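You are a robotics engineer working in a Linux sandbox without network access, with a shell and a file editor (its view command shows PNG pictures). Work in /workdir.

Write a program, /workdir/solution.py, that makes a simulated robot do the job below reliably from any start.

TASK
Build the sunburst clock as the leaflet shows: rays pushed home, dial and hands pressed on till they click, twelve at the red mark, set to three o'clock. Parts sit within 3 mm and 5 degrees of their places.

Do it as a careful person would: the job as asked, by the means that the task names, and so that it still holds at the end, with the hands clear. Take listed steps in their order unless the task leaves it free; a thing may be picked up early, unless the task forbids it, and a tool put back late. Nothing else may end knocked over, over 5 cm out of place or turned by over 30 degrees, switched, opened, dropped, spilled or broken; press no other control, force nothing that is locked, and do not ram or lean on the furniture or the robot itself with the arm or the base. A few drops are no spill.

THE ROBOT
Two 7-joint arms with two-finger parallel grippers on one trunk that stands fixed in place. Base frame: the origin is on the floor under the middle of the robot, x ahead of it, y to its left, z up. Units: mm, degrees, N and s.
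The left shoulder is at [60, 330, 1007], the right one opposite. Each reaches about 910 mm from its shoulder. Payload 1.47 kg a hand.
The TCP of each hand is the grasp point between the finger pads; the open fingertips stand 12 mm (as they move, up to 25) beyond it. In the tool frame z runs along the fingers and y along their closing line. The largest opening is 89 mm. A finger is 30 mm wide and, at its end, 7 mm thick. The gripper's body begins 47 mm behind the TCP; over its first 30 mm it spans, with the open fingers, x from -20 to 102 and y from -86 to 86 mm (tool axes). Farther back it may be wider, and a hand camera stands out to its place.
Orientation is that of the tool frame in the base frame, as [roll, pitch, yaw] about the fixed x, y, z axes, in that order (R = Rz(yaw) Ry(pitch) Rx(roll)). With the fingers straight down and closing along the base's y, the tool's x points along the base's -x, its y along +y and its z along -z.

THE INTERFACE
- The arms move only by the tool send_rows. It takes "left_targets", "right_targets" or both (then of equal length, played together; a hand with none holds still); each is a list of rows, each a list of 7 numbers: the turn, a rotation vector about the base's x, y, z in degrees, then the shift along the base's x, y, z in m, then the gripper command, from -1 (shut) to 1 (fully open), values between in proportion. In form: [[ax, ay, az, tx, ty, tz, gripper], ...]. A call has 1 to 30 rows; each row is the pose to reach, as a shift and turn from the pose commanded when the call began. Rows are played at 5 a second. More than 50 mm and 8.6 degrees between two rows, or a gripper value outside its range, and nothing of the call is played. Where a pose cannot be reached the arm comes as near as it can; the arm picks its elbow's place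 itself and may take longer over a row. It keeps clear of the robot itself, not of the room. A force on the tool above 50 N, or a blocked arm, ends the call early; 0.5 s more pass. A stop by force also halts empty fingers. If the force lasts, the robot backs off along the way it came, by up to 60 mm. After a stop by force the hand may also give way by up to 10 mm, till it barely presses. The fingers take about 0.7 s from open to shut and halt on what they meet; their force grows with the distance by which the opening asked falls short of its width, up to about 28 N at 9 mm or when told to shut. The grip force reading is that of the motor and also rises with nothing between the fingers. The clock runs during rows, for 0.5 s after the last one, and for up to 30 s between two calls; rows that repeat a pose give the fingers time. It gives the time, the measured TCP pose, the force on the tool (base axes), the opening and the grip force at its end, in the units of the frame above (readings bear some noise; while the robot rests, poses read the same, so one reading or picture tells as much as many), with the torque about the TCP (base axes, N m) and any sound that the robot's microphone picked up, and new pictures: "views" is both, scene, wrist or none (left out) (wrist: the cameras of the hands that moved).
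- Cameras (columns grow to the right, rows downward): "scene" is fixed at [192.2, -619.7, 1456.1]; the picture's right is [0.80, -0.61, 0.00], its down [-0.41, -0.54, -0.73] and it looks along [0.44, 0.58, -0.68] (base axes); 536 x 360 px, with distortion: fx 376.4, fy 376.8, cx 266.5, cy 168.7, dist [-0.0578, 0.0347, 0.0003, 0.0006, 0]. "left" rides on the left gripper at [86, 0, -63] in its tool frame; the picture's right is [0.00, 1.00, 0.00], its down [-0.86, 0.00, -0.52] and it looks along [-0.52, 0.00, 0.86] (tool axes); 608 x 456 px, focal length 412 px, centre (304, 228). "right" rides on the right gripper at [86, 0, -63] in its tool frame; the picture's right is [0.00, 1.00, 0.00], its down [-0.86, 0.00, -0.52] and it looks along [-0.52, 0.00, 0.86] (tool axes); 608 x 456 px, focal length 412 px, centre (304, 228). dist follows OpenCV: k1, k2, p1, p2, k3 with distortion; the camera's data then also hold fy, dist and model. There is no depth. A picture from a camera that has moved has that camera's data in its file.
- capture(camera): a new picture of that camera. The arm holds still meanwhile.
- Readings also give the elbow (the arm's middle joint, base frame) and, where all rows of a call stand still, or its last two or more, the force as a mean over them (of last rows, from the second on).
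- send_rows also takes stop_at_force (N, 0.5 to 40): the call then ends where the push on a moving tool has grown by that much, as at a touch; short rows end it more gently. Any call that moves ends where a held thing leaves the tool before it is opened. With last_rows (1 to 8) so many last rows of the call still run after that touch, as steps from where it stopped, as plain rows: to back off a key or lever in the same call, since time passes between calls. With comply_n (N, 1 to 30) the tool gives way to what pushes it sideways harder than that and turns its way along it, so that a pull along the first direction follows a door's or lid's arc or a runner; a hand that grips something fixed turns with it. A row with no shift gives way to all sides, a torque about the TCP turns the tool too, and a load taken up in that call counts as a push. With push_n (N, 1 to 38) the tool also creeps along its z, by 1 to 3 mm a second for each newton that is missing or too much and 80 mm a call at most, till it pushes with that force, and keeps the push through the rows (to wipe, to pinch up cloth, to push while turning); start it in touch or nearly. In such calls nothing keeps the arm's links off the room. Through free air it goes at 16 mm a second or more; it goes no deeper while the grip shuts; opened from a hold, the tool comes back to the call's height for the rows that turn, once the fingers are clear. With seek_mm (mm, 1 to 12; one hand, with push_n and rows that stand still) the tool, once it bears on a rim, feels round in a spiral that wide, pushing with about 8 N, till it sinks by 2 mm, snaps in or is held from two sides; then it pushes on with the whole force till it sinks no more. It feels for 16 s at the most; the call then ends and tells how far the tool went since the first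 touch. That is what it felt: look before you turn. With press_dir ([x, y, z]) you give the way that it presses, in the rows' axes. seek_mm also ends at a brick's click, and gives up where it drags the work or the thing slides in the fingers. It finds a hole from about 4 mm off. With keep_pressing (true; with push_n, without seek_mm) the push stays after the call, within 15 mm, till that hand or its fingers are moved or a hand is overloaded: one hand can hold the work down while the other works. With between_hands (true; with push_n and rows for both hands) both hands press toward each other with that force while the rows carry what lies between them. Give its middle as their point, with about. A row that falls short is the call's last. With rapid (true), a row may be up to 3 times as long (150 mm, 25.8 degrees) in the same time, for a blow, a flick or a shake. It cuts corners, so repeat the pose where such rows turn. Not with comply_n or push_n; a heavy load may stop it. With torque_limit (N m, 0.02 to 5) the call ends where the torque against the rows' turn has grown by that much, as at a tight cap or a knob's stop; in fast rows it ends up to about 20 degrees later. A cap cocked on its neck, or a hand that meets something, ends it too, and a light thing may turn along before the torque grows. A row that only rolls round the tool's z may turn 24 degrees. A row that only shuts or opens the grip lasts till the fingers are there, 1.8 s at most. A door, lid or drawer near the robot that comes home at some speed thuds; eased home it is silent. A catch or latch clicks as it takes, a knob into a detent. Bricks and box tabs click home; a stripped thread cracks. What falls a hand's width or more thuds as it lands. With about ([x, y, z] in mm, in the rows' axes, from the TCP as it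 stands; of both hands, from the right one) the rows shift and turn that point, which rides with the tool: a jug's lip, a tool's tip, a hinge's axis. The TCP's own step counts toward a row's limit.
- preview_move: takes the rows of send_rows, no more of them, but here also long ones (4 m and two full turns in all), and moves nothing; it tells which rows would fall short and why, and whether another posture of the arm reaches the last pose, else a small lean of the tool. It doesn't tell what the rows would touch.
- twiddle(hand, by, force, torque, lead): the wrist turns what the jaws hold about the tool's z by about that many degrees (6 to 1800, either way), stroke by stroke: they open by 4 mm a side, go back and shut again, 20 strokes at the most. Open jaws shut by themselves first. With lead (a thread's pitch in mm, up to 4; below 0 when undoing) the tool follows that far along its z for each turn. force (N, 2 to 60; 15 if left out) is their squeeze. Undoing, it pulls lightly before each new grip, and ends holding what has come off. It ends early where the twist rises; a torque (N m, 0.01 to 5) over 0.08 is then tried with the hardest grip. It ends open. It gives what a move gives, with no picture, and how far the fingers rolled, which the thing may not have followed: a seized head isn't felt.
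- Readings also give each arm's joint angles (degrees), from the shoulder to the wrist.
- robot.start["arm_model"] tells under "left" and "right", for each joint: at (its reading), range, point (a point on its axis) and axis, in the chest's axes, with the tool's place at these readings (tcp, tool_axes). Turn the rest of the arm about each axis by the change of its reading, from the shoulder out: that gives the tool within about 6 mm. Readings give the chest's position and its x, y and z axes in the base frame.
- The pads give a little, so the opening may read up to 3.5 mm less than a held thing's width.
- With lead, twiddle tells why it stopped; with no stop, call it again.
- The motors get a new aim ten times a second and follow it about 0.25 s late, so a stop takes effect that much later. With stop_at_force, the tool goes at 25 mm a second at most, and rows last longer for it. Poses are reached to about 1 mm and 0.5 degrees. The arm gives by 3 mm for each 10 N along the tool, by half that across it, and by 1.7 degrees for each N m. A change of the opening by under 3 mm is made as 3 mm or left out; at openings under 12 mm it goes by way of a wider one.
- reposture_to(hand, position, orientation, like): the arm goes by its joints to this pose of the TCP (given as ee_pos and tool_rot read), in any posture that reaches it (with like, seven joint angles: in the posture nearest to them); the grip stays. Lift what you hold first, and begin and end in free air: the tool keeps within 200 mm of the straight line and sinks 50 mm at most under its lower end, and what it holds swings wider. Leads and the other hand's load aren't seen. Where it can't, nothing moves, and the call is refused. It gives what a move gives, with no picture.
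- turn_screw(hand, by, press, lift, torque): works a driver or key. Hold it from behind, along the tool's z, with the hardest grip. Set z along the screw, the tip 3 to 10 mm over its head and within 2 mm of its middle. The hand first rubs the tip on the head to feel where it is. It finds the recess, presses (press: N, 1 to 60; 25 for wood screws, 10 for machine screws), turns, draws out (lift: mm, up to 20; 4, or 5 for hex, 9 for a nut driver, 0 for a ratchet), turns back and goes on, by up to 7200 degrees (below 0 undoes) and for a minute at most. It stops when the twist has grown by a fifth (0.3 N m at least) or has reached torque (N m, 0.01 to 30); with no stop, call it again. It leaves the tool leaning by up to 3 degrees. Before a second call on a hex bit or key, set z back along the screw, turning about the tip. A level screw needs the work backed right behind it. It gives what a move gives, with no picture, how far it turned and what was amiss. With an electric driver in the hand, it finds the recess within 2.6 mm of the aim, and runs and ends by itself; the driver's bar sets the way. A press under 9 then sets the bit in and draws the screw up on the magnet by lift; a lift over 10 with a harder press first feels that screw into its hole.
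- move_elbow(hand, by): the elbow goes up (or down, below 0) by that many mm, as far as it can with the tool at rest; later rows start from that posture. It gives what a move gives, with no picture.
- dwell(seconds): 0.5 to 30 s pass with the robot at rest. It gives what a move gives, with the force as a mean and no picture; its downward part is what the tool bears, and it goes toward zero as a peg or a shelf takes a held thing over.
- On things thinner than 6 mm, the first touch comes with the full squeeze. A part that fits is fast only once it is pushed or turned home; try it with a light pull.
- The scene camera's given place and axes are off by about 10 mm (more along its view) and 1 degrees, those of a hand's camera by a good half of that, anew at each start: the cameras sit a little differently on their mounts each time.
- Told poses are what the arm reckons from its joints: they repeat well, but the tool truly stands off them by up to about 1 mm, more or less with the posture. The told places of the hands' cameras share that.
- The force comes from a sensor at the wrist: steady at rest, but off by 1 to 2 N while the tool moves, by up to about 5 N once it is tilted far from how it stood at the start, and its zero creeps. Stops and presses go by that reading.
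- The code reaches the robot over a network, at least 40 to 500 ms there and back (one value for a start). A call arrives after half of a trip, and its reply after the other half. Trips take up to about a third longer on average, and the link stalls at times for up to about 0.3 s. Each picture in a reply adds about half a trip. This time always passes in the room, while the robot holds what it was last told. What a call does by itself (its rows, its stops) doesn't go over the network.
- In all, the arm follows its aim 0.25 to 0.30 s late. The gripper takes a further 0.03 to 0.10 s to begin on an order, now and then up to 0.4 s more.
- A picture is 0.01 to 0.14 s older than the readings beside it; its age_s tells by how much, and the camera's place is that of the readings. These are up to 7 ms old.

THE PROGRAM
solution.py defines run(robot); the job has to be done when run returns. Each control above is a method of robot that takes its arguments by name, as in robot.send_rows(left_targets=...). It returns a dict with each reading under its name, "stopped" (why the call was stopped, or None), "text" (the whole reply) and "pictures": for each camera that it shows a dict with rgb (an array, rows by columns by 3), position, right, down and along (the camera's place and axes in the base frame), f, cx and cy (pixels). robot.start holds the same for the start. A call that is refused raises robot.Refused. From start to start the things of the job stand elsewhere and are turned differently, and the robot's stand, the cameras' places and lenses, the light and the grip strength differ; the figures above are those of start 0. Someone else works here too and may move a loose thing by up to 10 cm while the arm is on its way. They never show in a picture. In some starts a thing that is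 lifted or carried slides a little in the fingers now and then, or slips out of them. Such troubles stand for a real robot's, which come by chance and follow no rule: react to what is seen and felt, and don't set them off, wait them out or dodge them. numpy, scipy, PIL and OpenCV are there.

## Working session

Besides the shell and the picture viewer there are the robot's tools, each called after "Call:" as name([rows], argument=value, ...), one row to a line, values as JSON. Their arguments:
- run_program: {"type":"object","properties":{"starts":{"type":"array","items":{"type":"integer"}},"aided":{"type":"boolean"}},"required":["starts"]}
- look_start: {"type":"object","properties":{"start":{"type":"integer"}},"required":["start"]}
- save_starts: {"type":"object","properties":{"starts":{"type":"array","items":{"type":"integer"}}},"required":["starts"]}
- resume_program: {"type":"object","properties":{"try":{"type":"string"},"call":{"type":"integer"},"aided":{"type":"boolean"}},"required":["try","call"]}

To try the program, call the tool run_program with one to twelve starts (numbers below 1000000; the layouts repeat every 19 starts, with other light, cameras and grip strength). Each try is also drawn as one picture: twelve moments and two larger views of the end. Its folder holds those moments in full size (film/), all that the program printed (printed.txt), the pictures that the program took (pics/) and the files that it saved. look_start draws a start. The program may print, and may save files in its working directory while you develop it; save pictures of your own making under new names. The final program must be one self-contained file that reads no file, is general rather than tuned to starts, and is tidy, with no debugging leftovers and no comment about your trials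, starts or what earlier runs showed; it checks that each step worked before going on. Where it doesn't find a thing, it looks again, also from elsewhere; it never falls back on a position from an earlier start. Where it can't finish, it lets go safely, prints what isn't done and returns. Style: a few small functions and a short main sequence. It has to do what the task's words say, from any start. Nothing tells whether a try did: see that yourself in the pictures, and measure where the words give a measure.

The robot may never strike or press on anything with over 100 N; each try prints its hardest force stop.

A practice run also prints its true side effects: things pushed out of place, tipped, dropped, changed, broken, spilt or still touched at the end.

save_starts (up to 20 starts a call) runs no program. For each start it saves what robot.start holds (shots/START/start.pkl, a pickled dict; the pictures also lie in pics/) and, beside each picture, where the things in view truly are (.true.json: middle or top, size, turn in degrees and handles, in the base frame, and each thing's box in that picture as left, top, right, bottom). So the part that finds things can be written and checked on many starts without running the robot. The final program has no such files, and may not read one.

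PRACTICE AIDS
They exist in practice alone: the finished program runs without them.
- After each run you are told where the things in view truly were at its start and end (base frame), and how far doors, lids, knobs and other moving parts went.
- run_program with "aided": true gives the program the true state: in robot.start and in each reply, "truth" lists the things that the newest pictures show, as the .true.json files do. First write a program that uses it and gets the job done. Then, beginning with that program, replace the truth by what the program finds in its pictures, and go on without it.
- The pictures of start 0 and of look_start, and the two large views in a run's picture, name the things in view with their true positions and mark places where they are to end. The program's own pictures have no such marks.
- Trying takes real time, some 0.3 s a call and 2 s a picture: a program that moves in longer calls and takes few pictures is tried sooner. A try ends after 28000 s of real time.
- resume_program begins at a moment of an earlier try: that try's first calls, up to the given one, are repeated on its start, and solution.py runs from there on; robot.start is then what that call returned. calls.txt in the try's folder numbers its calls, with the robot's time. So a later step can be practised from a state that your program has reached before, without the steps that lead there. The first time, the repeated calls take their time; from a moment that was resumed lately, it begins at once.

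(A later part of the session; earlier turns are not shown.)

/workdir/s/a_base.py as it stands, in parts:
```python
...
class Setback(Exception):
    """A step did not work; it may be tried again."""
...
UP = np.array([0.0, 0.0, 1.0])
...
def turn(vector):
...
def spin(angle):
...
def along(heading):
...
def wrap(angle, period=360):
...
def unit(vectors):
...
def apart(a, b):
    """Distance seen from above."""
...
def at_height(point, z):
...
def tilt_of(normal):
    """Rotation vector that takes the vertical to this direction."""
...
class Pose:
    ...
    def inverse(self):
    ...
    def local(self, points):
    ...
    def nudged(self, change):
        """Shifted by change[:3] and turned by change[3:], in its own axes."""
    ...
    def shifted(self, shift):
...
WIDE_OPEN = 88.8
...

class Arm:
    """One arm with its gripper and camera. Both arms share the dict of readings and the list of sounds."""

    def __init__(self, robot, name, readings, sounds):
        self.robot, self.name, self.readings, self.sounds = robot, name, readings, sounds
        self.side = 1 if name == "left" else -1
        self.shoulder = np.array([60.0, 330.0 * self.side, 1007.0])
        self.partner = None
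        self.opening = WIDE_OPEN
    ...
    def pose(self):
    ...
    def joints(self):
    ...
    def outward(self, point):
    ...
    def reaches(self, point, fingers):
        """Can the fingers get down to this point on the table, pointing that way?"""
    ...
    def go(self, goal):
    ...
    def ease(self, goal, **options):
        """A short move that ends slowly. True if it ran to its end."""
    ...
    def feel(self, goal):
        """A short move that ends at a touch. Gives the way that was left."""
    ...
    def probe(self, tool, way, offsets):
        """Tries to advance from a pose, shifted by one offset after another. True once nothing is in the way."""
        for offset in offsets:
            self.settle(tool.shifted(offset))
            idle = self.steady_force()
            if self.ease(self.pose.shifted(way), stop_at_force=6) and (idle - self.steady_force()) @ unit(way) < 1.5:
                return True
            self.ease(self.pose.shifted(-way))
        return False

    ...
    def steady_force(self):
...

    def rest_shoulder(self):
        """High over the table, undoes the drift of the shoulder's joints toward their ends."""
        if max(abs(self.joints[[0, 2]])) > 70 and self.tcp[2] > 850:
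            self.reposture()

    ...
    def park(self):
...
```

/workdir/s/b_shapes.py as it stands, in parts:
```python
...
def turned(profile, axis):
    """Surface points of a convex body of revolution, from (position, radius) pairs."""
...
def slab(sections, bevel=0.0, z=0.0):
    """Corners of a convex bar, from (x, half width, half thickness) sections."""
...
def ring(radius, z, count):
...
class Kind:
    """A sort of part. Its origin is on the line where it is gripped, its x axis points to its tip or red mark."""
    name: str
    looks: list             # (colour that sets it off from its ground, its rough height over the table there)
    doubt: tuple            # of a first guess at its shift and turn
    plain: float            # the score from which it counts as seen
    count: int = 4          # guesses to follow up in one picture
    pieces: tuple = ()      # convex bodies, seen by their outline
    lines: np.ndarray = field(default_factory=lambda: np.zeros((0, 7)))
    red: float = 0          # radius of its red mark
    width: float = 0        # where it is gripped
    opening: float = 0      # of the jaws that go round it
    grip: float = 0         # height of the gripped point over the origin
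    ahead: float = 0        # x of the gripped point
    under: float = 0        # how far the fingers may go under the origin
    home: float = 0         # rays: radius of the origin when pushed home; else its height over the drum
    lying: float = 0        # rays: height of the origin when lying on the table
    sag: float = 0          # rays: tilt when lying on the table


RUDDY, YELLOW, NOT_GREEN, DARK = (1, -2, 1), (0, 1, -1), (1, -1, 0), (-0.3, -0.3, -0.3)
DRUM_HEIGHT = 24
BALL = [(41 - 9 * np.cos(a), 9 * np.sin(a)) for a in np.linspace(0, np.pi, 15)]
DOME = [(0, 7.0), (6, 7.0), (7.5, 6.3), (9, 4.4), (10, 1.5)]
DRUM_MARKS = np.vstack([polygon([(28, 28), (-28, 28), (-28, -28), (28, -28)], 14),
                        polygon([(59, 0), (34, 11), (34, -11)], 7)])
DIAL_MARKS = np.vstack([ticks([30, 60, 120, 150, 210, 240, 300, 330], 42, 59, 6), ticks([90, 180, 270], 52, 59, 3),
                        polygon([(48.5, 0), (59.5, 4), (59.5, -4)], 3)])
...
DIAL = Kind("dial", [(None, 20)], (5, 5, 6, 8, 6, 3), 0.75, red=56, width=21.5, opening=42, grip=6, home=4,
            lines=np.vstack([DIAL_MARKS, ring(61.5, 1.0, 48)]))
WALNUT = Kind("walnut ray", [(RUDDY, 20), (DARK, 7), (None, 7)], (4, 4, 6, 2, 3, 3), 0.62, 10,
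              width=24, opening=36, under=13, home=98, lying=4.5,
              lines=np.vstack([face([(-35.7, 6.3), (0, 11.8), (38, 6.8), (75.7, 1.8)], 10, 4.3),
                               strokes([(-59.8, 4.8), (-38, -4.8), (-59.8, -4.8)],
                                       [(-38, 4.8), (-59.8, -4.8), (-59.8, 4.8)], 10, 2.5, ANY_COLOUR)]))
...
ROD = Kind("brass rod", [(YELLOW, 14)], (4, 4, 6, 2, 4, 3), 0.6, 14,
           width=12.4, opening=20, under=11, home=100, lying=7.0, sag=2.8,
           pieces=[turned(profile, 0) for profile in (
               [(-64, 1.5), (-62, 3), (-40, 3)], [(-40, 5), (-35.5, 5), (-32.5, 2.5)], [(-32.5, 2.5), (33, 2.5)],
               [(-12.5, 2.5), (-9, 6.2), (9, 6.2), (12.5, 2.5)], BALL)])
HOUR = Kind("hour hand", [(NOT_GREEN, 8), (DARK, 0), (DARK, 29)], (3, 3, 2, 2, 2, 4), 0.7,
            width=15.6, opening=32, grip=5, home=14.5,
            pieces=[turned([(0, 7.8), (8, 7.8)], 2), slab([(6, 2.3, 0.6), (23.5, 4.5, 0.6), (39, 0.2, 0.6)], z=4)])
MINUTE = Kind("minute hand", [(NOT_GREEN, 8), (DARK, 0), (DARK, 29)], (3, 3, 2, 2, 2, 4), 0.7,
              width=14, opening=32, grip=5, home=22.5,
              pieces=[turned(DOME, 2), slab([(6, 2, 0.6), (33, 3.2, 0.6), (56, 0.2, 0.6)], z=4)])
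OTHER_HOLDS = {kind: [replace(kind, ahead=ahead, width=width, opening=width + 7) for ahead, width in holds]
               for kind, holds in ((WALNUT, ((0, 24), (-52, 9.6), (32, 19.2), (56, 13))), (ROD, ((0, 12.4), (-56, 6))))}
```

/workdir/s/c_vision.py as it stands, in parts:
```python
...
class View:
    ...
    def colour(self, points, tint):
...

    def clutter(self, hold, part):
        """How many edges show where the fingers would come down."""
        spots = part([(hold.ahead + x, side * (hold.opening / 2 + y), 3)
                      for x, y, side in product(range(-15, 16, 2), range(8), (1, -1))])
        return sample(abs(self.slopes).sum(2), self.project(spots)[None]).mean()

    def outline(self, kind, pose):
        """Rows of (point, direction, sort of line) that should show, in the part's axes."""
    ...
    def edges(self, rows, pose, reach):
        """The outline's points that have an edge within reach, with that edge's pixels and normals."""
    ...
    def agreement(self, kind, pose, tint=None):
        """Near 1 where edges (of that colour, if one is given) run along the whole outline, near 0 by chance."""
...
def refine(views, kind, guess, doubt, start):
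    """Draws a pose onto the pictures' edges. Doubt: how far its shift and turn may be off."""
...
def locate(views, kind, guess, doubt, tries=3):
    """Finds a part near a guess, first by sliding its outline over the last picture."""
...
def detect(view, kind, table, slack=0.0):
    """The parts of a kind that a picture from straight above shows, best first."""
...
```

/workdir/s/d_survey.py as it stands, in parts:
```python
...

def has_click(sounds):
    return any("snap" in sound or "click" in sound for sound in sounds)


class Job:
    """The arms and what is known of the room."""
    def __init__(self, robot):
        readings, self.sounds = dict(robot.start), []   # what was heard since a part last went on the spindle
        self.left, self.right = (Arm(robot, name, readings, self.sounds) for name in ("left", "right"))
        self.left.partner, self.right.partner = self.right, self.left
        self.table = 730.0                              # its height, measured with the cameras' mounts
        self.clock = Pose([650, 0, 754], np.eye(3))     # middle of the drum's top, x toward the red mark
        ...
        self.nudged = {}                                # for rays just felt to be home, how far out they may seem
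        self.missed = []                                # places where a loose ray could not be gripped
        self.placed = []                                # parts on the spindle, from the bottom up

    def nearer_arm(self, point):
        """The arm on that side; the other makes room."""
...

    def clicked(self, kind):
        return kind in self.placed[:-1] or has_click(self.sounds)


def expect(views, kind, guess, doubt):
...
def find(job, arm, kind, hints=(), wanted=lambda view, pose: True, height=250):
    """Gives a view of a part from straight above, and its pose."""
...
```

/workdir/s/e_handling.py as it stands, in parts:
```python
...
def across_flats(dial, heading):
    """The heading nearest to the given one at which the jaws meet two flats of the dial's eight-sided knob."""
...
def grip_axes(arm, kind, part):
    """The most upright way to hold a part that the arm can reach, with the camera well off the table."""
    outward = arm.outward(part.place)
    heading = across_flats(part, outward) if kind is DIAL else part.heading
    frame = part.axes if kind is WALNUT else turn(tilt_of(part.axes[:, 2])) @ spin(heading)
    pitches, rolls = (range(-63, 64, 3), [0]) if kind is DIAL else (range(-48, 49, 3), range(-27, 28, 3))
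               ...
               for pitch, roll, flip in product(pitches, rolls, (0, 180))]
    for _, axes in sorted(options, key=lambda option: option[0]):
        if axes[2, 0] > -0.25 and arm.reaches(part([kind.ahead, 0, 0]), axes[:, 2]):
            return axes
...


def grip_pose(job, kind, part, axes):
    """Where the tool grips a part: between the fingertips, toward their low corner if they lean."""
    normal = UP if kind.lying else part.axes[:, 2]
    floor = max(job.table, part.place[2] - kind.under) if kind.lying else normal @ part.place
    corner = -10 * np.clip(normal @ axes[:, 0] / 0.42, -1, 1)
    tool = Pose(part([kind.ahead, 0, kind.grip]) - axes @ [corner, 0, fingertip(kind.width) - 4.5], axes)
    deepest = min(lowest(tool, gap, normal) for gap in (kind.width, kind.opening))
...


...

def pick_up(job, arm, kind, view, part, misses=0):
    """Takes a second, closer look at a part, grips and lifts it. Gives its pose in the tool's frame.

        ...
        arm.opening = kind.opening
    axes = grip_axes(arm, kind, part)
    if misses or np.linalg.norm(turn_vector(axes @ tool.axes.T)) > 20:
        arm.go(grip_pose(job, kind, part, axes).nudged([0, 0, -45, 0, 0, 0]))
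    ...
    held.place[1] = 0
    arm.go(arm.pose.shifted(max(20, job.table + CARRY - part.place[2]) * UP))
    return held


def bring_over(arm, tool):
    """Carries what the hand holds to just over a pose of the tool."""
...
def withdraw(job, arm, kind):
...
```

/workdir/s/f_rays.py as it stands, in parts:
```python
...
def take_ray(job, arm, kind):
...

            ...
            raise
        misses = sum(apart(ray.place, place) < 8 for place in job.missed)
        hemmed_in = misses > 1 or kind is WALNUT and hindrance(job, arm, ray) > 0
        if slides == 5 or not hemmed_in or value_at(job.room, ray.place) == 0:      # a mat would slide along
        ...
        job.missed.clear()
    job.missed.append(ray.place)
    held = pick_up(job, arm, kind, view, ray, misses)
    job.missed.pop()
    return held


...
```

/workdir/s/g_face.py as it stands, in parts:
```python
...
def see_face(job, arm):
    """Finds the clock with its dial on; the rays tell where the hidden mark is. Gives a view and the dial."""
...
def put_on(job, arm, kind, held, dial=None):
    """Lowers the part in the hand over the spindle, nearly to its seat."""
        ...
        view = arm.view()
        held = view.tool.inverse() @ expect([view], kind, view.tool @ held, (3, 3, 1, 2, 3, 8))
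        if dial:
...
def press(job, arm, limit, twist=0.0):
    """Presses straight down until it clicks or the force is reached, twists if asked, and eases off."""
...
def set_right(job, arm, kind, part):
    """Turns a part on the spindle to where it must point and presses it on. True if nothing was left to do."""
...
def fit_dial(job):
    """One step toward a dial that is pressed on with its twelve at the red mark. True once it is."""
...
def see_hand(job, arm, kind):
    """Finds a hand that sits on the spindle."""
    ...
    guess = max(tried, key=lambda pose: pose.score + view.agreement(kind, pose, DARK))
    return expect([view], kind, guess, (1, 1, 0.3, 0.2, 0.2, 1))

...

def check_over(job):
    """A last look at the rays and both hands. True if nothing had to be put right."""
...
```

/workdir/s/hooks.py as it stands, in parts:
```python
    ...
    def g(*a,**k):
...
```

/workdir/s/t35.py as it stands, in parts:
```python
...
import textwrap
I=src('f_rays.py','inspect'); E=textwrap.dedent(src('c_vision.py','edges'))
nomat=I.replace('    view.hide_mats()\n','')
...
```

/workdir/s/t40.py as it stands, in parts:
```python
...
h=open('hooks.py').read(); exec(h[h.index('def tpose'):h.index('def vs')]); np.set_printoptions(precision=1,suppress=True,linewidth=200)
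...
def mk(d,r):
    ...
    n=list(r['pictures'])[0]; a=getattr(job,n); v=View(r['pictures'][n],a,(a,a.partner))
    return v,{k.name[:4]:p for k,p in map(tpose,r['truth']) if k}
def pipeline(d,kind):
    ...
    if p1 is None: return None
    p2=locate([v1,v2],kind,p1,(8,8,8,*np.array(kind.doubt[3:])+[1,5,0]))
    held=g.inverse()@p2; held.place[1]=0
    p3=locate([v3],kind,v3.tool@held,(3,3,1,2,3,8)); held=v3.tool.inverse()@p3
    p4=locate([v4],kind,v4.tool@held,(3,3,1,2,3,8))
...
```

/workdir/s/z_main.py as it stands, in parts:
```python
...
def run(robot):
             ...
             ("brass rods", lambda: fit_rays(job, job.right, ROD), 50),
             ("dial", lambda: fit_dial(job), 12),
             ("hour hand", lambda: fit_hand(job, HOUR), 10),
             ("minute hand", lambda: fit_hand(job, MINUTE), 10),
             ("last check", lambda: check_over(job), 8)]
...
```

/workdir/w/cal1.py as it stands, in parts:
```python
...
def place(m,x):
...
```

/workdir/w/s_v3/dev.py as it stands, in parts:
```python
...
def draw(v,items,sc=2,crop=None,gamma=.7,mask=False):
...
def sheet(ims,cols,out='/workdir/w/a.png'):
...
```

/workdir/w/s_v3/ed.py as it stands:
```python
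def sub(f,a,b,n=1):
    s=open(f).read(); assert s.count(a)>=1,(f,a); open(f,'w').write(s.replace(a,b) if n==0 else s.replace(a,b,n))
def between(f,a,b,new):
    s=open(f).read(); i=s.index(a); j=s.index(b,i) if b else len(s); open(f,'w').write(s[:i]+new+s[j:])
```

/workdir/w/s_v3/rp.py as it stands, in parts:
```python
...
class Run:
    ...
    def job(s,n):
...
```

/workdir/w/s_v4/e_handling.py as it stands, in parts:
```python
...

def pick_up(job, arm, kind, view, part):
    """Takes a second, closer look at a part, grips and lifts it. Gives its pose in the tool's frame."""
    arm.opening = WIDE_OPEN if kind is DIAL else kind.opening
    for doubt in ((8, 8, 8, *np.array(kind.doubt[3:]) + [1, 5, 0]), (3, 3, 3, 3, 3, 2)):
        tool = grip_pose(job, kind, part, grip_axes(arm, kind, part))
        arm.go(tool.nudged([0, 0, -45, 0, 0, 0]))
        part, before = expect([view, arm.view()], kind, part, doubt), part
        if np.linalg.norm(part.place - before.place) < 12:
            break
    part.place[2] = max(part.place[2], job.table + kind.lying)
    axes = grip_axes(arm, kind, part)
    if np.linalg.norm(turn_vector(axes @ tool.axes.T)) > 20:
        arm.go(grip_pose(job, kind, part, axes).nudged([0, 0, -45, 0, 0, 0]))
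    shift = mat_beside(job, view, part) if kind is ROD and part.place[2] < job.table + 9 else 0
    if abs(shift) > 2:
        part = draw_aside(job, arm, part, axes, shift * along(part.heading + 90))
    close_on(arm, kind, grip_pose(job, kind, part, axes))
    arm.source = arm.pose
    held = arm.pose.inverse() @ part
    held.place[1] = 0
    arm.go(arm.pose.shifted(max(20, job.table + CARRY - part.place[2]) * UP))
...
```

```bash
cd /workdir/s && python - <<'E'
from ed import *
# wrist flips
sub('a_base.py','''"""High over the table, undoes the drift of the shoulder's joints toward their ends."""
        if max(abs(self.joints[[0, 2]])) > 70''','''"""High over the table, undoes the drift of the shoulder's and forearm's joints toward their ends."""
        if max(abs(self.joints[[0, 2, 4]])) > 70''')
sub('a_base.py','rest_shoulder','untwist',0)
sub('a_base.py','''            idle = self.steady_force()
            if self.ease(self.pose.shifted(way), stop_at_force=6) and (idle - self.steady_force()) @ unit(way) < 1.5:
                return True
''','''            idle, heard = self.steady_force(), len(self.sounds)
            arrived = self.ease(self.pose.shifted(way), stop_at_force=6)
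            if arrived and (idle - self.steady_force()) @ unit(way) < 1.5 or has_click(self.sounds[heard:]):
                return True
''')
sub('d_survey.py','''def has_click(sounds):
    return any("snap" in sound or "click" in sound for sound in sounds)


''','')
sub('a_base.py','''class Arm:''','''def has_click(sounds):
    return any("snap" in sound or "click" in sound for sound in sounds)


class Arm:''')
# shapes
sub('b_shapes.py',"DOME = [(0, 7.0), (6, 7.0), (7.5, 6.3), (9, 4.4), (10, 1.5)]","CAP = [(5.5, 6.9), (8.5, 6.9), (10.5, 0.3)]")
sub('b_shapes.py',"pieces=[turned(DOME, 2), slab([(6, 2, 0.6), (33, 3.2, 0.6), (56, 0.2, 0.6)], z=4)])","pieces=[turned(CAP, 2), slab([(7, 1.7, 0.6), (33, 3.1, 0.6), (54.5, 0.2, 0.6)], z=4)])")
sub('b_shapes.py',"(3, 3, 2, 2, 2, 4), 0.7,","(3, 3, 2, 0.1, 0.1, 4), 0.7,",0)
sub('b_shapes.py',"""    ahead: float = 0        # x of the gripped point
""","""    swing: float = 0        # turn of the grip away from the part's x axis
    ahead: float = 0        # shift of the grip from the origin, along the jaws
""")
between('b_shapes.py',"OTHER_HOLDS =",None,'''HUB_HOLDS = [dict(swing=swing, ahead=ahead, under=-3 if swing else 0)
             for swing, ahead in product((0, 45, 90, 135), (-10, 0, 10))]
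OTHER_HOLDS = {
    WALNUT: [dict(ahead=ahead, width=width) for ahead, width in ((0, 24), (-52, 9.6), (32, 19.2), (56, 13))],
    ROD: [dict(ahead=ahead, width=width) for ahead, width in ((0, 12.4), (-56, 6))],
    HOUR: HUB_HOLDS, MINUTE: HUB_HOLDS}
''')
sub('b_shapes.py','''    sag: float = 0          # rays: tilt when lying on the table
''','''    sag: float = 0          # rays: tilt when lying on the table

    def hold(self, part):
        """The frame in which the jaws go round a part of this kind."""
        return part @ Pose(self.ahead * along(self.swing), spin(self.swing))

    def other_holds(self):
        """Other ways to grip it, with the jaws barely open."""
        return [replace(self, opening=hold.get("width", self.width) + 7, **hold) for hold in OTHER_HOLDS.get(self, ())]
''')
sub('c_vision.py','''    def clutter(self, hold, part):
        """How many edges show where the fingers would come down."""
        spots = part([(hold.ahead + x, side * (hold.opening / 2 + y), 3)
                      for x, y, side in product(range(-15, 16, 2), range(8), (1, -1))])''','''    def clutter(self, kind, part):
        """How many edges show where the fingers would come down."""
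        spots = kind.hold(part)([(x, side * (kind.opening / 2 + y), 3)
                                 for x, y, side in product(range(-15, 16, 2), range(8), (1, -1))])''')
sub('d_survey.py','''        self.missed = []                                # places where a loose ray could not be gripped
''','''        self.missed = []                                # places where a loose part could not be gripped
        self.first_seen = {}                            # where the clock's hands lay when they were first found
''')
sub('d_survey.py','''    def clicked(self, kind):''','''    def misses(self, part):
        return sum(apart(part.place, place) < 8 for place in self.missed)

    def clicked(self, kind):''')
# handling
sub('e_handling.py','''    outward = arm.outward(part.place)
    heading = across_flats(part, outward) if kind is DIAL else part.heading
    frame = part.axes if kind is WALNUT else turn(tilt_of(part.axes[:, 2])) @ spin(heading)''','''    outward, hold = arm.outward(part.place), kind.hold(part)
    heading = across_flats(part, outward) if kind is DIAL else hold.heading
    frame = part.axes if kind is WALNUT else turn(tilt_of(part.axes[:, 2])) @ spin(heading)''')
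sub('e_handling.py',"arm.reaches(part([kind.ahead, 0, 0]), axes[:, 2])","arm.reaches(hold.place, axes[:, 2])")
sub('e_handling.py',"if kind.lying else normal @ part.place\n","if kind.lying else normal @ part.place - kind.under\n")
sub('e_handling.py',"Pose(part([kind.ahead, 0, kind.grip]) - axes","Pose(kind.hold(part)(kind.grip * UP) - axes")
between('e_handling.py',"def pick_up(","    axes = grip_axes(arm, kind, part)\n    if misses or",'''def pick_up(job, arm, kind, view, part):
    """Takes a second, closer look at a part, grips and lifts it. Gives its pose in the tool's frame.

    After misses it tries other holds, the least cluttered first.
    """
    misses = job.misses(part)
    job.missed.append(part.place)
    arm.opening = WIDE_OPEN if kind is DIAL else kind.opening
    for doubt in ((8, 8, 8, *np.multiply(kind.doubt[3:], (1.5, 2.5, 1))), (3, 3, 3, *kind.doubt[3:])):
        tool = grip_pose(job, kind, part, grip_axes(arm, kind, part))
        arm.go(tool.nudged([0, 0, -45, 0, 0, 0]))
        part, before = expect([view, arm.view()], kind, part, doubt), part
        if np.linalg.norm(part.place - before.place) < 12:
            break
    part.place[2] = max(part.place[2], job.table + kind.lying)
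    if misses:
        holds = [*sorted(kind.other_holds(), key=lambda hold: view.clutter(hold, part)), kind]
        kind = holds[(misses - 1) % len(holds)]
        arm.opening = kind.opening
''')
sub('e_handling.py','''part.place[2]) * UP))
    return held''','''part.place[2]) * UP))
    job.missed.pop()
    return held''')
sub('f_rays.py','''        misses = sum(apart(ray.place, place) < 8 for place in job.missed)
        hemmed_in = misses > 1 or''','''        hemmed_in = job.misses(ray) > 1 or''')
sub('f_rays.py','''    job.missed.append(ray.place)
    held = pick_up(job, arm, kind, view, ray, misses)
    job.missed.pop()
    return held''','''    return pick_up(job, arm, kind, view, ray)''')
# face
sub('g_face.py',"view.tool @ held, (3, 3, 1, 2, 3, 8))","view.tool @ held, (3, 3, 1, *kind.doubt[3:5], 8))")
between('g_face.py',"    return expect([view], kind, guess, (1, 1, 0.3","def check_over",'''    hand = locate([view], kind, guess, (6, 6, 0.3, 0.2, 0.2, 3))
    if hand.score < 0.5 or apart(hand.place, dial.place) > 2.5:
        if not job.clicked(kind):
            job.placed.remove(kind)
        raise Setback(f"the {kind.name} is not on the spindle")
    return hand


def bring_hand(job, arm, kind):
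    """Presses a loose hand onto the spindle. One that is hard to grip is first laid back where it came from."""
    def fits(view, pose):
        brass = view.colour(pose(ring(5.3, 8, 12)[:, :3]), YELLOW) > 0.2
        return brass == (kind is MINUTE) and apart(pose.place, job.clock.place) > 2.5

    arm.partner.park()
    dial = see_face(job, arm)[1]
    view, hand = find(job, arm, kind, wanted=fits, height=220)
    origin = job.first_seen.setdefault(kind, hand)
    awkward = job.misses(hand) and apart(hand.place, origin.place) > 8
    held = pick_up(job, arm, kind, view, hand)
    if awkward:
        bring_over(arm, origin @ held.inverse())
        arm.feel(origin @ held.inverse())
    else:
        put_on(job, arm, kind, held, dial)
        press(job, arm, 18)
    withdraw(job, arm, kind)


def fit_hand(job, kind):
    """One step toward a hand that is pressed on and shows three o'clock. True once it is."""
    if kind not in job.placed:
        bring_hand(job, job.left, kind)
        return False
    arm = job.nearer_arm(job.clock.place)
    see_face(job, arm)
    return set_right(job, arm, kind, see_hand(job, arm, kind))


''')
sub('z_main.py',"fit_hand(job, HOUR), 10)","fit_hand(job, HOUR), 16)")
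sub('z_main.py',"fit_hand(job, MINUTE), 10)","fit_hand(job, MINUTE), 16)")
sub('z_main.py',"fit_dial(job), 12)","fit_dial(job), 16)")
E
grep -n "ahead\|kind is ROD\|kind is WALNUT" e_handling.py; awk 'length>120{print FILENAME":"FNR": "$0}' [a-z]_*.py
sed -i 's/(8,8,8,\*np.array(kind.doubt\[3:\])+\[1,5,0\])/(8,8,8,*np.multiply(kind.doubt[3:],(1.5,2.5,1)))/; s/(3,3,1,2,3,8)/(3,3,1,*kind.doubt[3:5],8)/' t40.py; OMP_NUM_THREADS=1 timeout 550 python t40.py
```

```text
22:    frame = part.axes if kind is WALNUT else turn(tilt_of(part.axes[:, 2])) @ spin(heading)
40:    clearance = 0.4 if kind is ROD else 1.2
86:    shift = mat_beside(job, view, part) if kind is ROD and part.place[2] < job.table + 9 else 0
hour 37 lost []
  mean [-0.02, -0.08, -0.74, 0.0, 0.9] sd [0.49, 0.51, 0.33, 0.0, 0.01] min score 0.87
  mean [-0.14, -0.11, -0.5, 0.0, 0.78] sd [0.47, 0.42, 0.5, 0.0, 0.06] min score 0.65
  mean [0.3, 0.03, -0.43, -0.68, 0.91] sd [0.59, 0.48, 0.81, 1.39, 0.05] min score 0.78
  mean [0.62, 0.0, -0.43, -1.78, 0.88] sd [0.55, 0.53, 0.69, 0.89, 0.03] min score 0.79
   041_start162 [-0.4 -0.8 -1.4  0.   0.9] [-0.3 -0.4 -0.8  0.   0.7] [ 1.7 -0.4 -1.9 -3.5  0.8] [ 1.5 -0.7 -1.8 -4.1  0.9]
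   041_start152 [-0.3 -0.3 -0.4  0.   0.9] [-0.5  0.  -1.1  0.   0.9] [-0.9 -0.5 -1.2 -0.5  0.8] [-0.4 -0.4 -1.9 -1.7  0.8]
   036_start138 [-1.1  0.9 -1.4  0.   0.9] [-1.1  0.8 -1.5  0.   0.8] [-0.7  0.4 -1.3 -0.9  0.9] [ 0.7  0.4 -1.6 -2.9  0.9]
minute 35 lost []
  mean [-0.23, -0.2, -0.27, 0.0, 0.9] sd [0.47, 0.52, 0.33, 0.0, 0.01] min score 0.87
  mean [-0.36, -0.2, 0.4, 0.0, 0.74] sd [0.49, 0.47, 0.61, 0.0, 0.06] min score 0.60
  mean [0.43, -0.0, -0.05, -1.97, 0.78] sd [0.5, 0.47, 0.94, 1.26, 0.04] min score 0.70
  mean [1.03, -0.06, 0.19, -2.71, 0.72] sd [0.75, 0.57, 1.07, 1.29, 0.04] min score 0.59
   041_start162 [-1.3 -1.2 -0.9  0.   0.9] [-2.3 -0.2 -1.8  0.   0.7] [-0.5  0.1 -3.7 -6.6  0.8] [-0.1 -0.4 -4.  -7.3  0.7]
   036_start126 [-0.1 -0.7 -0.2  0.   0.9] [-0.3 -0.8  0.4  0.   0.7] [ 0.5 -0.  -0.8 -2.7  0.8] [ 3.4 -1.  -0.9 -2.7  0.6]
   036_start131 [ 0.2 -0.5 -0.3  0.   0.9] [-0.  -0.5  0.5  0.   0.7] [ 0.7  0.7  0.3 -2.2  0.7] [ 2.   0.8  0.9 -2.6  0.7]
```

```bash
cd /workdir/s && cat > t47.py <<'E'
from t40 import *
import sys
ims=[]
for run,name in (('126','minute'),('131','minute'),('162','minute'),('160','minute'),('162','hour'),('160','hour')):
    d=[d for d in D if d['run'][-3:]==run and d['kind']==name][0]; kind=MINUTE if name=='minute' else HOUR; key=name[:4]
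    (v1,t1),(v2,t2),(g,_),(v3,t3),(v4,t4)=[mk(d,r) for r in d['r']]
    p1=locate([v1],kind,t1[key],kind.doubt,1); p2=locate([v1,v2],kind,p1,(8,8,8,.1,.1,3)); held=g.inverse()@p2; held.place[1]=0; h0=held
    p3=locate([v3],kind,v3.tool@held,(3,3,1,.1,.1,8)); held=v3.tool.inverse()@p3
    p4=locate([v4],kind,v4.tool@held,(3,3,1,.1,.1,8)); print(run,name,h0.place,held.place,v4.tool.local(p4.place),t3[key].local(p3.place),t4[key].local(p4.place))
    ims.append(draw(v4,[(kind,p4)],sc=4,gamma=.5,crop=(300,1000)))
sheet(ims,6)
E
OMP_NUM_THREADS=1 timeout 570 python t47.py
```

```text
126 minute [ 0.8  0.  27.2] [ 1.5  0.2 26.8] [ 2.   0.2 26.3] [ 0.3 -0.1 -1. ] [ 0.8 -0.8 -0.2]
131 minute [ 0.3  0.  26.1] [ 1.4 -0.1 25.5] [ 2.  -0.1 24.9] [0.7 0.7 0.3] [2.  0.8 0.9]
162 minute [ 2.5  0.  26.9] [ 2.7 -0.1 26.3] [ 3.3 -0.3 25.8] [-0.2  0.  -3.5] [ 0.2 -0.3 -3.8]
160 minute [ 1.3  0.  26.6] [ 2.   0.  26.2] [ 2.6  0.3 25.6] [-0.1 -0.4  0.4] [ 1.1 -0.5  1.7]
162 hour [ 0.4  0.  26.1] [ 1.1  0.  25.8] [ 1.1 -0.3 25.8] [ 1.7 -0.4 -1.9] [ 1.5 -0.7 -1.8]
160 hour [-0.1  0.  26.5] [ 0.4  0.2 26.1] [ 0.7  0.4 25.7] [-0.1 -0.4  0.8] [ 1.  -1.3 -0.1]
```

View /workdir/w/a.png

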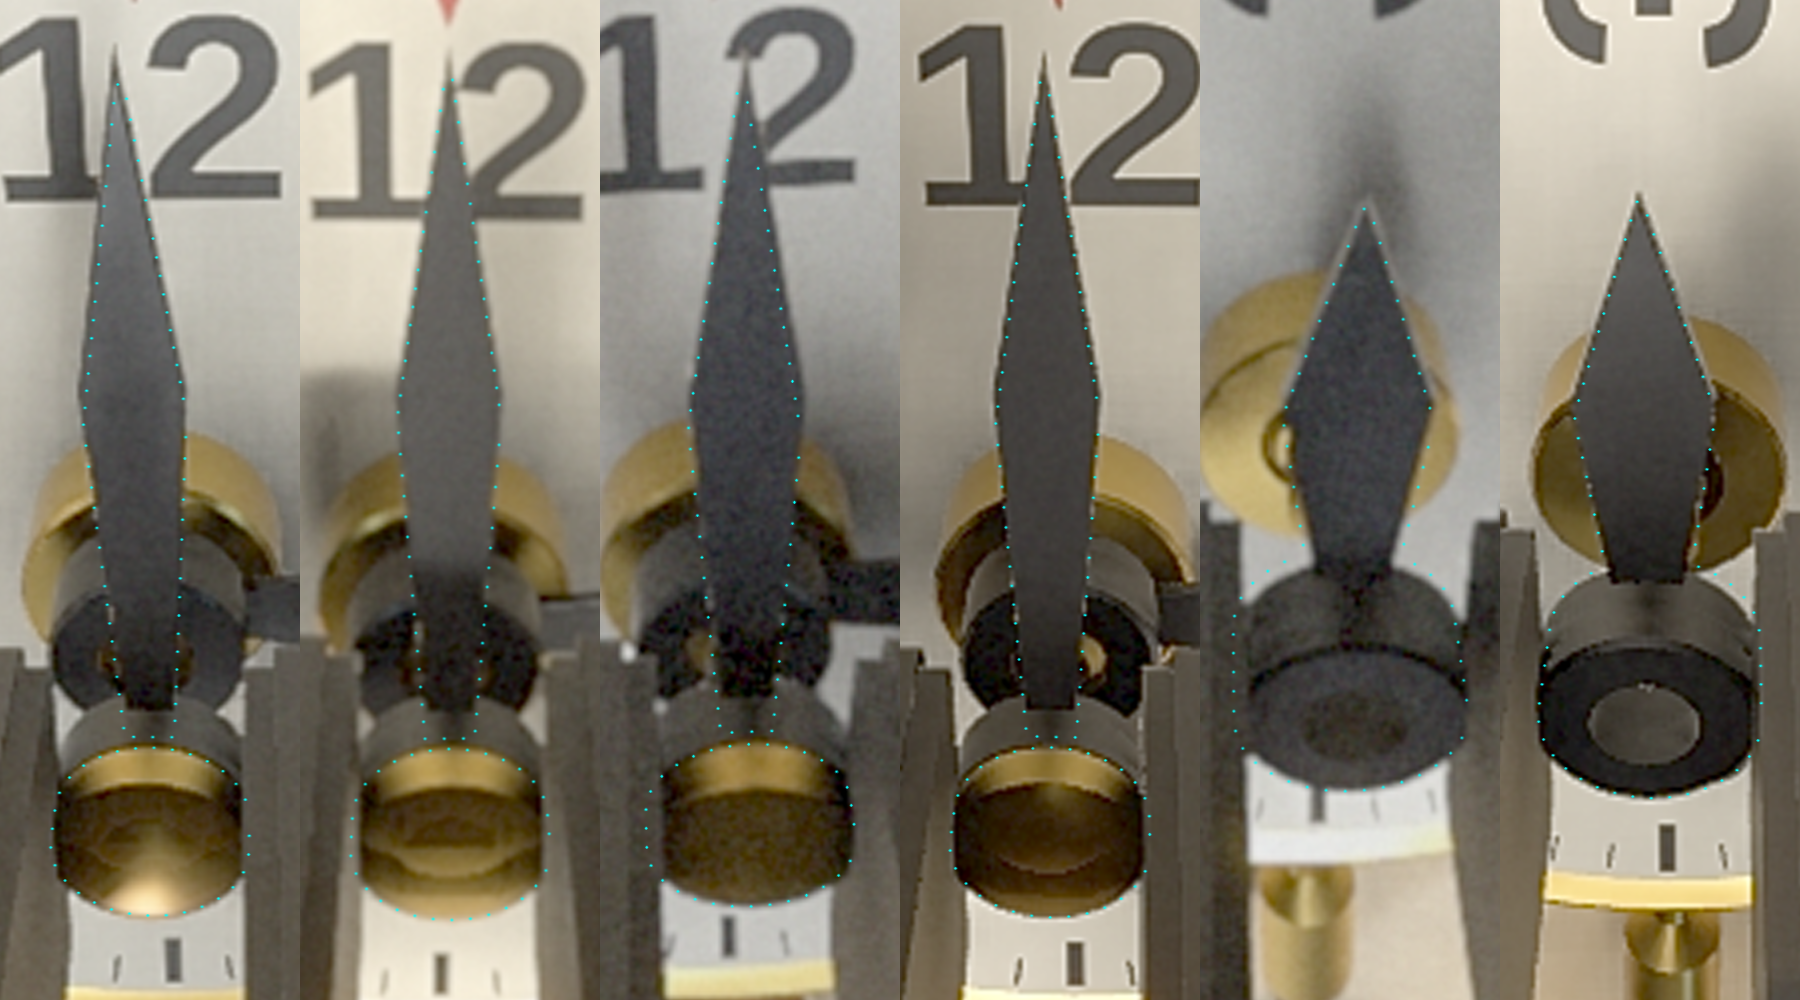

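```bash
cd /workdir/s && cat > t48.py <<'E'
from t40 import *
import sys
name=sys.argv[1]; key=name[:4]
V=[[mk(d,r) for r in d['r'][:4]] for d in [d for d in D if d['kind']==name][1::4]]
def kind_of(p):
    z1,z2,ap,r,zb,w0,w1,x1,x2=p
    if name=='hour': return replace(HOUR,pieces=[turned([(z1,r),(z2,r)],2),slab([(6,w0,0.6),(x1,w1,0.6),(x2,0.2,0.6)],z=zb)])
    return replace(MINUTE,pieces=[turned([(z1,r),(z2,r),(ap,0.3)],2),slab([(7,w0,0.6),(x1,w1,0.6),(x2,0.2,0.6)],z=zb)])
def rms(v,k,q):
    s=v.edges(v.outline(k,q),q,2); return np.mean(np.minimum(misses(v,s,q)**2,1))
def ev(p):
    k=kind_of(p); S=[];E=[]
    for (v1,t1),(v2,t2),(g,_),(v3,t3) in V:
        q=refine([v1,v2],k,t2[key],(1,1,1,.02,.02,1),np.zeros(6)); h=g.inverse()@q; h.place[1]=0
        q3=refine([v3],k,v3.tool@h,(.02,1,.02,.02,.02,3),np.zeros(6))
        S.append([rms(v1,k,q),rms(v2,k,q),rms(v3,k,q3)]); E.append(t2[key].local(q.place))
    E=np.mean(E,0); S=np.mean(S,0); return S.sum()+.03*(E[0]**2+(E[2]+.3)**2),S.round(3).tolist(),E
for p in ([[5.5,8.5,10.5,6.9,3.5,1.6,3.1,33,55],[5.5,8.5,10.5,6.9,.6,1.6,3.1,34.5,57]] if name=='minute' else [[0,8,0,7.8,4,2.3,4.5,23.5,39],[0,8,0,7.8,.6,2.3,4.5,25,41]]):
  p=np.array(p,float); steps=np.array([.5,.5,.5*(name!='hour'),.2,.8,.2,.15,1,1]); best=ev(p); print(best)
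  for it in range(2):
    for i in np.nonzero(steps)[0]:
        for s in (1,-1):
            imp=0
            while 1:
                q=p.copy(); q[i]+=s*steps[i]; e=ev(q)
                if e[0]<best[0]-.002: p,best,imp=q,e,1
                else: break
            if imp: break
    print(p.round(2).tolist(),best,flush=True); steps/=1.5
E
(OMP_NUM_THREADS=1 timeout 570 python t48.py minute > /tmp/m.txt &  OMP_NUM_THREADS=1 timeout 570 python t48.py hour > /tmp/h.txt; wait); cat /tmp/m.txt /tmp/h.txt
```

```text
(np.float64(1.31784482790379), [0.391, 0.379, 0.533], array([-0.4, -0.1,  0.3]))
[5.5, 9.0, 10.5, 6.9, 1.9, 1.6, 3.25, 34.0, 54.0] (np.float64(1.0881772665466471), [0.37, 0.393, 0.32], array([-0.3, -0.1, -0.1]))
[5.5, 9.0, 10.5, 6.9, 1.37, 1.6, 3.25, 34.0, 54.0] (np.float64(1.0816824592983643), [0.357, 0.397, 0.323], array([-0.3, -0.1, -0.1]))
(np.float64(1.3887160228632864), [0.391, 0.485, 0.498], array([-0.6, -0.1,  0.1]))
[5.0, 8.0, 10.5, 6.9, 2.2, 1.6, 3.25, 34.5, 55.0] (np.float64(1.209056031862681), [0.41, 0.423, 0.347], array([-0.8, -0.1,  0.3]))
[4.67, 8.0, 10.5, 6.9, 1.13, 1.6, 3.25, 33.83, 54.33] (np.float64(1.1676519384440673), [0.367, 0.388, 0.388], array([-0.6, -0.1,  0.4]))
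(np.float64(1.2092307417539576), [0.251, 0.347, 0.611], array([-0.1,  0. , -0.3]))
[0.5, 8.5, 0.0, 7.6, 2.4, 2.3, 4.5, 23.5, 38.0] (np.float64(0.8365436364184443), [0.081, 0.408, 0.347], array([ 0. , -0. , -0.4]))
[0.5, 8.5, 0.0, 7.6, 1.87, 2.43, 4.5, 23.5, 38.0] (np.float64(0.8229191915260231), [0.072, 0.416, 0.334], array([ 0. , -0. , -0.3]))
(np.float64(1.5328728074210918), [0.376, 0.552, 0.604], array([-0.2,  0. , -0.3]))
[0.5, 8.0, 0.0, 7.6, 3.0, 2.3, 4.35, 24.0, 39.0] (np.float64(1.003676111142953), [0.159, 0.431, 0.413], array([-0.1, -0. , -0.1]))
[0.17, 8.0, 0.0, 7.6, 3.0, 2.3, 4.45, 24.0, 39.0] (np.float64(0.927612836146726), [0.144, 0.423, 0.359], array([-0.1, -0. , -0.1]))
```

```bash
cd /workdir/s && python - <<'E'
from ed import *
sub('b_shapes.py',"CAP = [(5.5, 6.9), (8.5, 6.9), (10.5, 0.3)]","CAP = [(5.5, 6.9), (9, 6.9), (10.5, 0.3)]")
sub('b_shapes.py',"slab([(7, 1.7, 0.6), (33, 3.1, 0.6), (54.5, 0.2, 0.6)], z=4)","slab([(7, 1.6, 0.6), (34, 3.25, 0.6), (54, 0.2, 0.6)], z=1.4)")
sub('b_shapes.py',"turned([(0, 7.8), (8, 7.8)], 2), slab([(6, 2.3, 0.6), (23.5, 4.5, 0.6), (39, 0.2, 0.6)], z=4)","turned([(0.5, 7.6), (8.5, 7.6)], 2), slab([(6, 2.4, 0.6), (23.5, 4.5, 0.6), (38, 0.2, 0.6)], z=1.9)")
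sub('b_shapes.py',"under=-3 if swing","under=-2 if swing")
E
cat > t49.py <<'E'
from t40 import *
import sys
name=sys.argv[1]; key=name[:4]; kind=HOUR if name=='hour' else MINUTE
doubts=[(3,3,1,.1,.1,8),(3,3,.1,.1,.1,8),(3,3,.03,.1,.1,8)]
R={i:[] for i in range(len(doubts))}; R2=[]; R1=[]; RS=[]
for d in D:
    if d['kind']!=name: continue
    (v1,t1),(v2,t2),(g,_),(v3,t3),(v4,t4)=[mk(d,r) for r in d['r']]
    p1=min(detect(v1,kind,d['table']),key=lambda p:apart(p.place,t1[key].place)); R1.append([*t1[key].local(p1.place),p1.score])
    p2=locate([v1,v2],kind,p1,(8,8,8,.15,.25,4)); R2.append([*t2[key].local(p2.place),p2.score])
    for i,doubt in enumerate(doubts):
        held=g.inverse()@p2; held.place[1]=0; h0=held.place
        p3=locate([v3],kind,v3.tool@held,doubt); held=v3.tool.inverse()@p3
        p4=locate([v4],kind,v4.tool@held,doubt); R[i].append([*(v4.tool.local(p4.place)-h0),*t4[key].local(p4.place)[:2],min(p3.score,p4.score)])
    if d['seat']:
        v,t=mk(d,d['seat']); 
        if key in t:
            q=locate([v],kind,Pose(at_height(t['cloc'].place if 0 else t['dial'].place,d['table']+24+kind.home),t[key].axes),(6,6,.3,.2,.2,3)); RS.append([*t[key].local(q.place)[:2],wrap(q.heading-t[key].heading),q.score])
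for lab,A in [('first',R1),('second',R2),('seat',RS)]+[(doubts[i],R[i]) for i in R]:
    A=np.array(A); print(name,lab,'mean',A.mean(0).round(2).tolist(),'sd',A.std(0)[:-1].round(2).tolist(),'max',abs(A).max(0)[:-1],'minscore %.2f'%A[:,-1].min(),flush=True)
E
sed -i "s/{k.name\[:4\]:p for k,p in map(tpose,r\['truth'\]) if k}/{k.name[:4]:p for k,p in map(tpose,r.get('truth') or []) if k}/" t40.py
(OMP_NUM_THREADS=1 timeout 570 python t49.py minute > /tmp/m.txt 2>&1 &  OMP_NUM_THREADS=1 timeout 570 python t49.py hour > /tmp/h.txt 2>&1; wait); cat /tmp/m.txt /tmp/h.txt
```

```text
minute first mean [-0.39, -0.21, -0.34, 0.91] sd [0.48, 0.51, 0.32] max [1.5 1.4 1. ] minscore 0.89
minute second mean [-1.04, -0.22, -0.97, 0.75] sd [0.96, 0.47, 1.1] max [5.8 1.5 6.5] minscore 0.57
minute seat mean [-0.43, -0.17, 0.01, 0.8] sd [0.87, 0.49, 0.44] max [4.4 1.1 1.9] minscore 0.72
minute (3, 3, 1, 0.1, 0.1, 8) mean [0.46, 0.02, -0.97, -0.32, -0.03, 0.76] sd [0.46, 0.07, 0.35, 0.96, 0.51] max [1.5 0.2 1.8 5.2 1.3] minscore 0.60
minute (3, 3, 0.1, 0.1, 0.1, 8) mean [-0.48, 0.05, 0.01, -1.24, -0.05, 0.76] sd [0.55, 0.18, 0.06, 1.12, 0.54] max [3.2 1.  0.4 6.8 1.3] minscore 0.57
minute (3, 3, 0.03, 0.1, 0.1, 8) mean [-0.49, 0.05, 0.02, -1.26, -0.05, 0.76] sd [0.55, 0.18, 0.06, 1.12, 0.54] max [3.2 1.  0.4 6.8 1.3] minscore 0.57
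hour first mean [0.01, -0.08, -0.07, 0.91] sd [0.48, 0.5, 0.3] max [1.1 1.3 0.7] minscore 0.87
hour second mean [0.01, -0.12, -0.55, 0.76] sd [0.48, 0.45, 0.52] max [1.1 1.2 1.6] minscore 0.55
hour seat mean [0.12, -0.05, -0.11, 0.88] sd [0.48, 0.48, 0.23] max [1.2 1.5 0.7] minscore 0.80
hour (3, 3, 1, 0.1, 0.1, 8) mean [-0.29, 0.01, 0.18, -0.1, -0.0, 0.9] sd [0.4, 0.06, 0.52, 0.54, 0.51] max [1.3 0.1 1.2 1.5 1.2] minscore 0.84
hour (3, 3, 0.1, 0.1, 0.1, 8) mean [-0.15, 0.0, 0.0, 0.05, -0.0, 0.89] sd [0.27, 0.07, 0.01, 0.55, 0.5] max [0.6 0.2 0.  1.2 1.2] minscore 0.84
hour (3, 3, 0.03, 0.1, 0.1, 8) mean [-0.14, 0.0, 0.0, 0.05, -0.0, 0.89] sd [0.27, 0.07, 0.01, 0.55, 0.5] max [0.6 0.2 0.  1.3 1.2] minscore 0.84
```

```bash
cd /workdir/s && cat > t50.py <<'E'
from t40 import *
import sys
name='minute'; key='minu'
def mkk(cap,blade,zb,lines=None):
    k=replace(MINUTE,pieces=[turned(cap,2),slab(blade,z=zb)])
    if lines is not None: k.lines=lines
    return k
half=lambda r,z:np.c_[ring(r,z,24)[[*range(-4,5)],:6],[ANY_COLOUR]*9]
B=[(7,1.6,.6),(34,3.25,.6),(54.5,.2,.6)]
K={'cone':mkk([(9,6.8),(10.5,.3)],B,1.4),'cone8.5':mkk([(8.5,6.7),(10.5,.3)],B,1.9),
   'cone+half':mkk([(8.7,6.8),(10.5,.3)],B,1.7,half(6.9,5.5)),'full+2':mkk([(.3,7),(5.5,7),(8.7,6.8),(10.5,.3)],B,1.7,np.vstack([half(6.9,5.5),half(6.8,8.7)]))}
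for lab in sys.argv[1:]:
  kind=K[lab]; R=[]; R2=[]; R1=[]; N=[]
  for d in D:
    if d['kind']!=name: continue
    (v1,t1),(v2,t2),(g,_),(v3,t3),(v4,t4)=[mk(d,r) for r in d['r']]; N.append(d['run'][-3:])
    p1=locate([v1],kind,t1[key].nudged([1,1,0,0,0,1]),kind.doubt,1); R1.append([*t1[key].local(p1.place),p1.score])
    p2=locate([v1,v2],kind,p1,(8,8,8,.15,.25,4)); R2.append([*t2[key].local(p2.place),p2.score])
    doubt=(3,3,.1,.1,.1,8); held=g.inverse()@p2; held.place[1]=0; h0=held.place
    p3=locate([v3],kind,v3.tool@held,doubt); held=v3.tool.inverse()@p3
    p4=locate([v4],kind,v4.tool@held,doubt); R.append([*(v4.tool.local(p4.place)-h0),*t4[key].local(p4.place)[:2],min(p3.score,p4.score)])
  for l,A in [('first',R1),('second',R2),('held',R)]:
    A=np.array(A); print(lab,l,'mean',A.mean(0).round(2).tolist(),'sd',A.std(0)[:-1].round(2).tolist(),'max',abs(A).max(0)[:-1],N[np.argmax(abs(A[:,0]))],'minscore %.2f'%A[:,-1].min(),flush=True)
E
(OMP_NUM_THREADS=1 timeout 570 python t50.py cone cone8.5 > /tmp/m.txt 2>&1 &  OMP_NUM_THREADS=1 timeout 570 python t50.py cone+half full+2 > /tmp/h.txt 2>&1; wait); cat /tmp/m.txt /tmp/h.txt
```

```text
cone first mean [-0.16, -0.2, -0.53, 0.92] sd [0.39, 0.51, 0.09] max [1.1 1.4 0.7] 162 minscore 0.90
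cone second mean [-0.87, -0.23, -0.83, 0.75] sd [0.73, 0.48, 0.87] max [3.8 1.5 4.7] 162 minscore 0.63
cone held mean [-0.34, 0.05, 0.0, -0.95, -0.05, 0.75] sd [0.49, 0.13, 0.05, 0.87, 0.52] max [2.7 0.7 0.3 4.6 1.3] 162 minscore 0.66
cone8.5 first mean [-0.02, -0.2, -0.54, 0.91] sd [0.51, 0.51, 0.08] max [1.6 1.4 0.7] t10 minscore 0.79
cone8.5 second mean [-0.98, -0.24, -0.4, 0.73] sd [0.68, 0.49, 0.85] max [3.6 1.6 3.7] 162 minscore 0.60
cone8.5 held mean [0.07, 0.05, -0.01, -0.67, -0.05, 0.72] sd [0.7, 0.12, 0.05, 0.87, 0.52] max [2.3 0.5 0.2 4.  1.3] t97 minscore 0.62
cone+half first mean [-0.66, -0.2, -0.46, 0.91] sd [0.49, 0.51, 0.13] max [1.6 1.4 0.7] 154 minscore 0.87
cone+half second mean [-1.78, -0.24, -1.74, 0.74] sd [0.71, 0.48, 0.86] max [4.3 1.5 4.7] 162 minscore 0.62
cone+half held mean [-0.32, 0.03, 0.0, -1.8, -0.01, 0.72] sd [0.84, 0.15, 0.06, 1.05, 0.5] max [2.5 0.7 0.3 4.9 1.4] 162 minscore 0.57
full+2 first mean [-2.01, -0.21, -0.14, 0.85] sd [0.44, 0.51, 0.11] max [2.8 1.4 0.5] 154 minscore 0.81
full+2 second mean [-2.2, -0.22, -2.4, 0.77] sd [0.69, 0.47, 0.75] max [5.2 1.5 5.7] 162 minscore 0.61
full+2 held mean [-0.68, 0.02, 0.01, -2.54, 0.01, 0.73] sd [0.53, 0.14, 0.06, 0.9, 0.5] max [2.8 0.3 0.3 5.9 1.4] 162 minscore 0.61
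```

```bash
cd /workdir/s && cat > t51.py <<'E'
import sys; sys.argv=sys.argv[:1]
from t50 import *
kind=K['cone']; ims=[]
for run in ('162','160'):
    d=[d for d in D if d['run'][-3:]==run and d['kind']==name][0]
    (v1,t1),(v2,t2)=[mk(d,r) for r in d['r'][:2]]
    p1=locate([v1],kind,t1[key].nudged([1,1,0,0,0,1]),kind.doubt,1); p2=locate([v1,v2],kind,p1,(8,8,8,.15,.25,4)); p3=refine([v1,v2],kind,p1,(8,8,8,.15,.25,4),np.zeros(6))
    for p in (p1,p2,p3): print(t1[key].local(p.place),v1.agreement(kind,p),v2.agreement(kind,p))
    ims+=[draw(v1,[(kind,p2)],sc=6,gamma=.5,crop=(280,800)),draw(v2,[(kind,p1)],sc=4,gamma=.4,crop=(280,800)),draw(v2,[(kind,p2)],sc=4,gamma=.4,crop=(280,800))]
sheet(ims,6)
E
OMP_NUM_THREADS=1 timeout 570 python t51.py
```

```text
[-1.1 -1.3 -0.5] 0.9054320698605786 0.2807788062908051
[-3.8 -0.8 -4.7] 0.7050843627300938 0.7156140308823996
[-4.5 -1.  -5.8] 0.6565579130094387 0.7143738864648951
[ 0.5 -0.1 -0.5] 0.9391917420441945 0.8201937217017766
[-0.5 -0.3 -0.5] 0.9288962135776393 0.8244094142275066
[-0.5 -0.3 -0.5] 0.9288999056768686 0.8243074015481103
```

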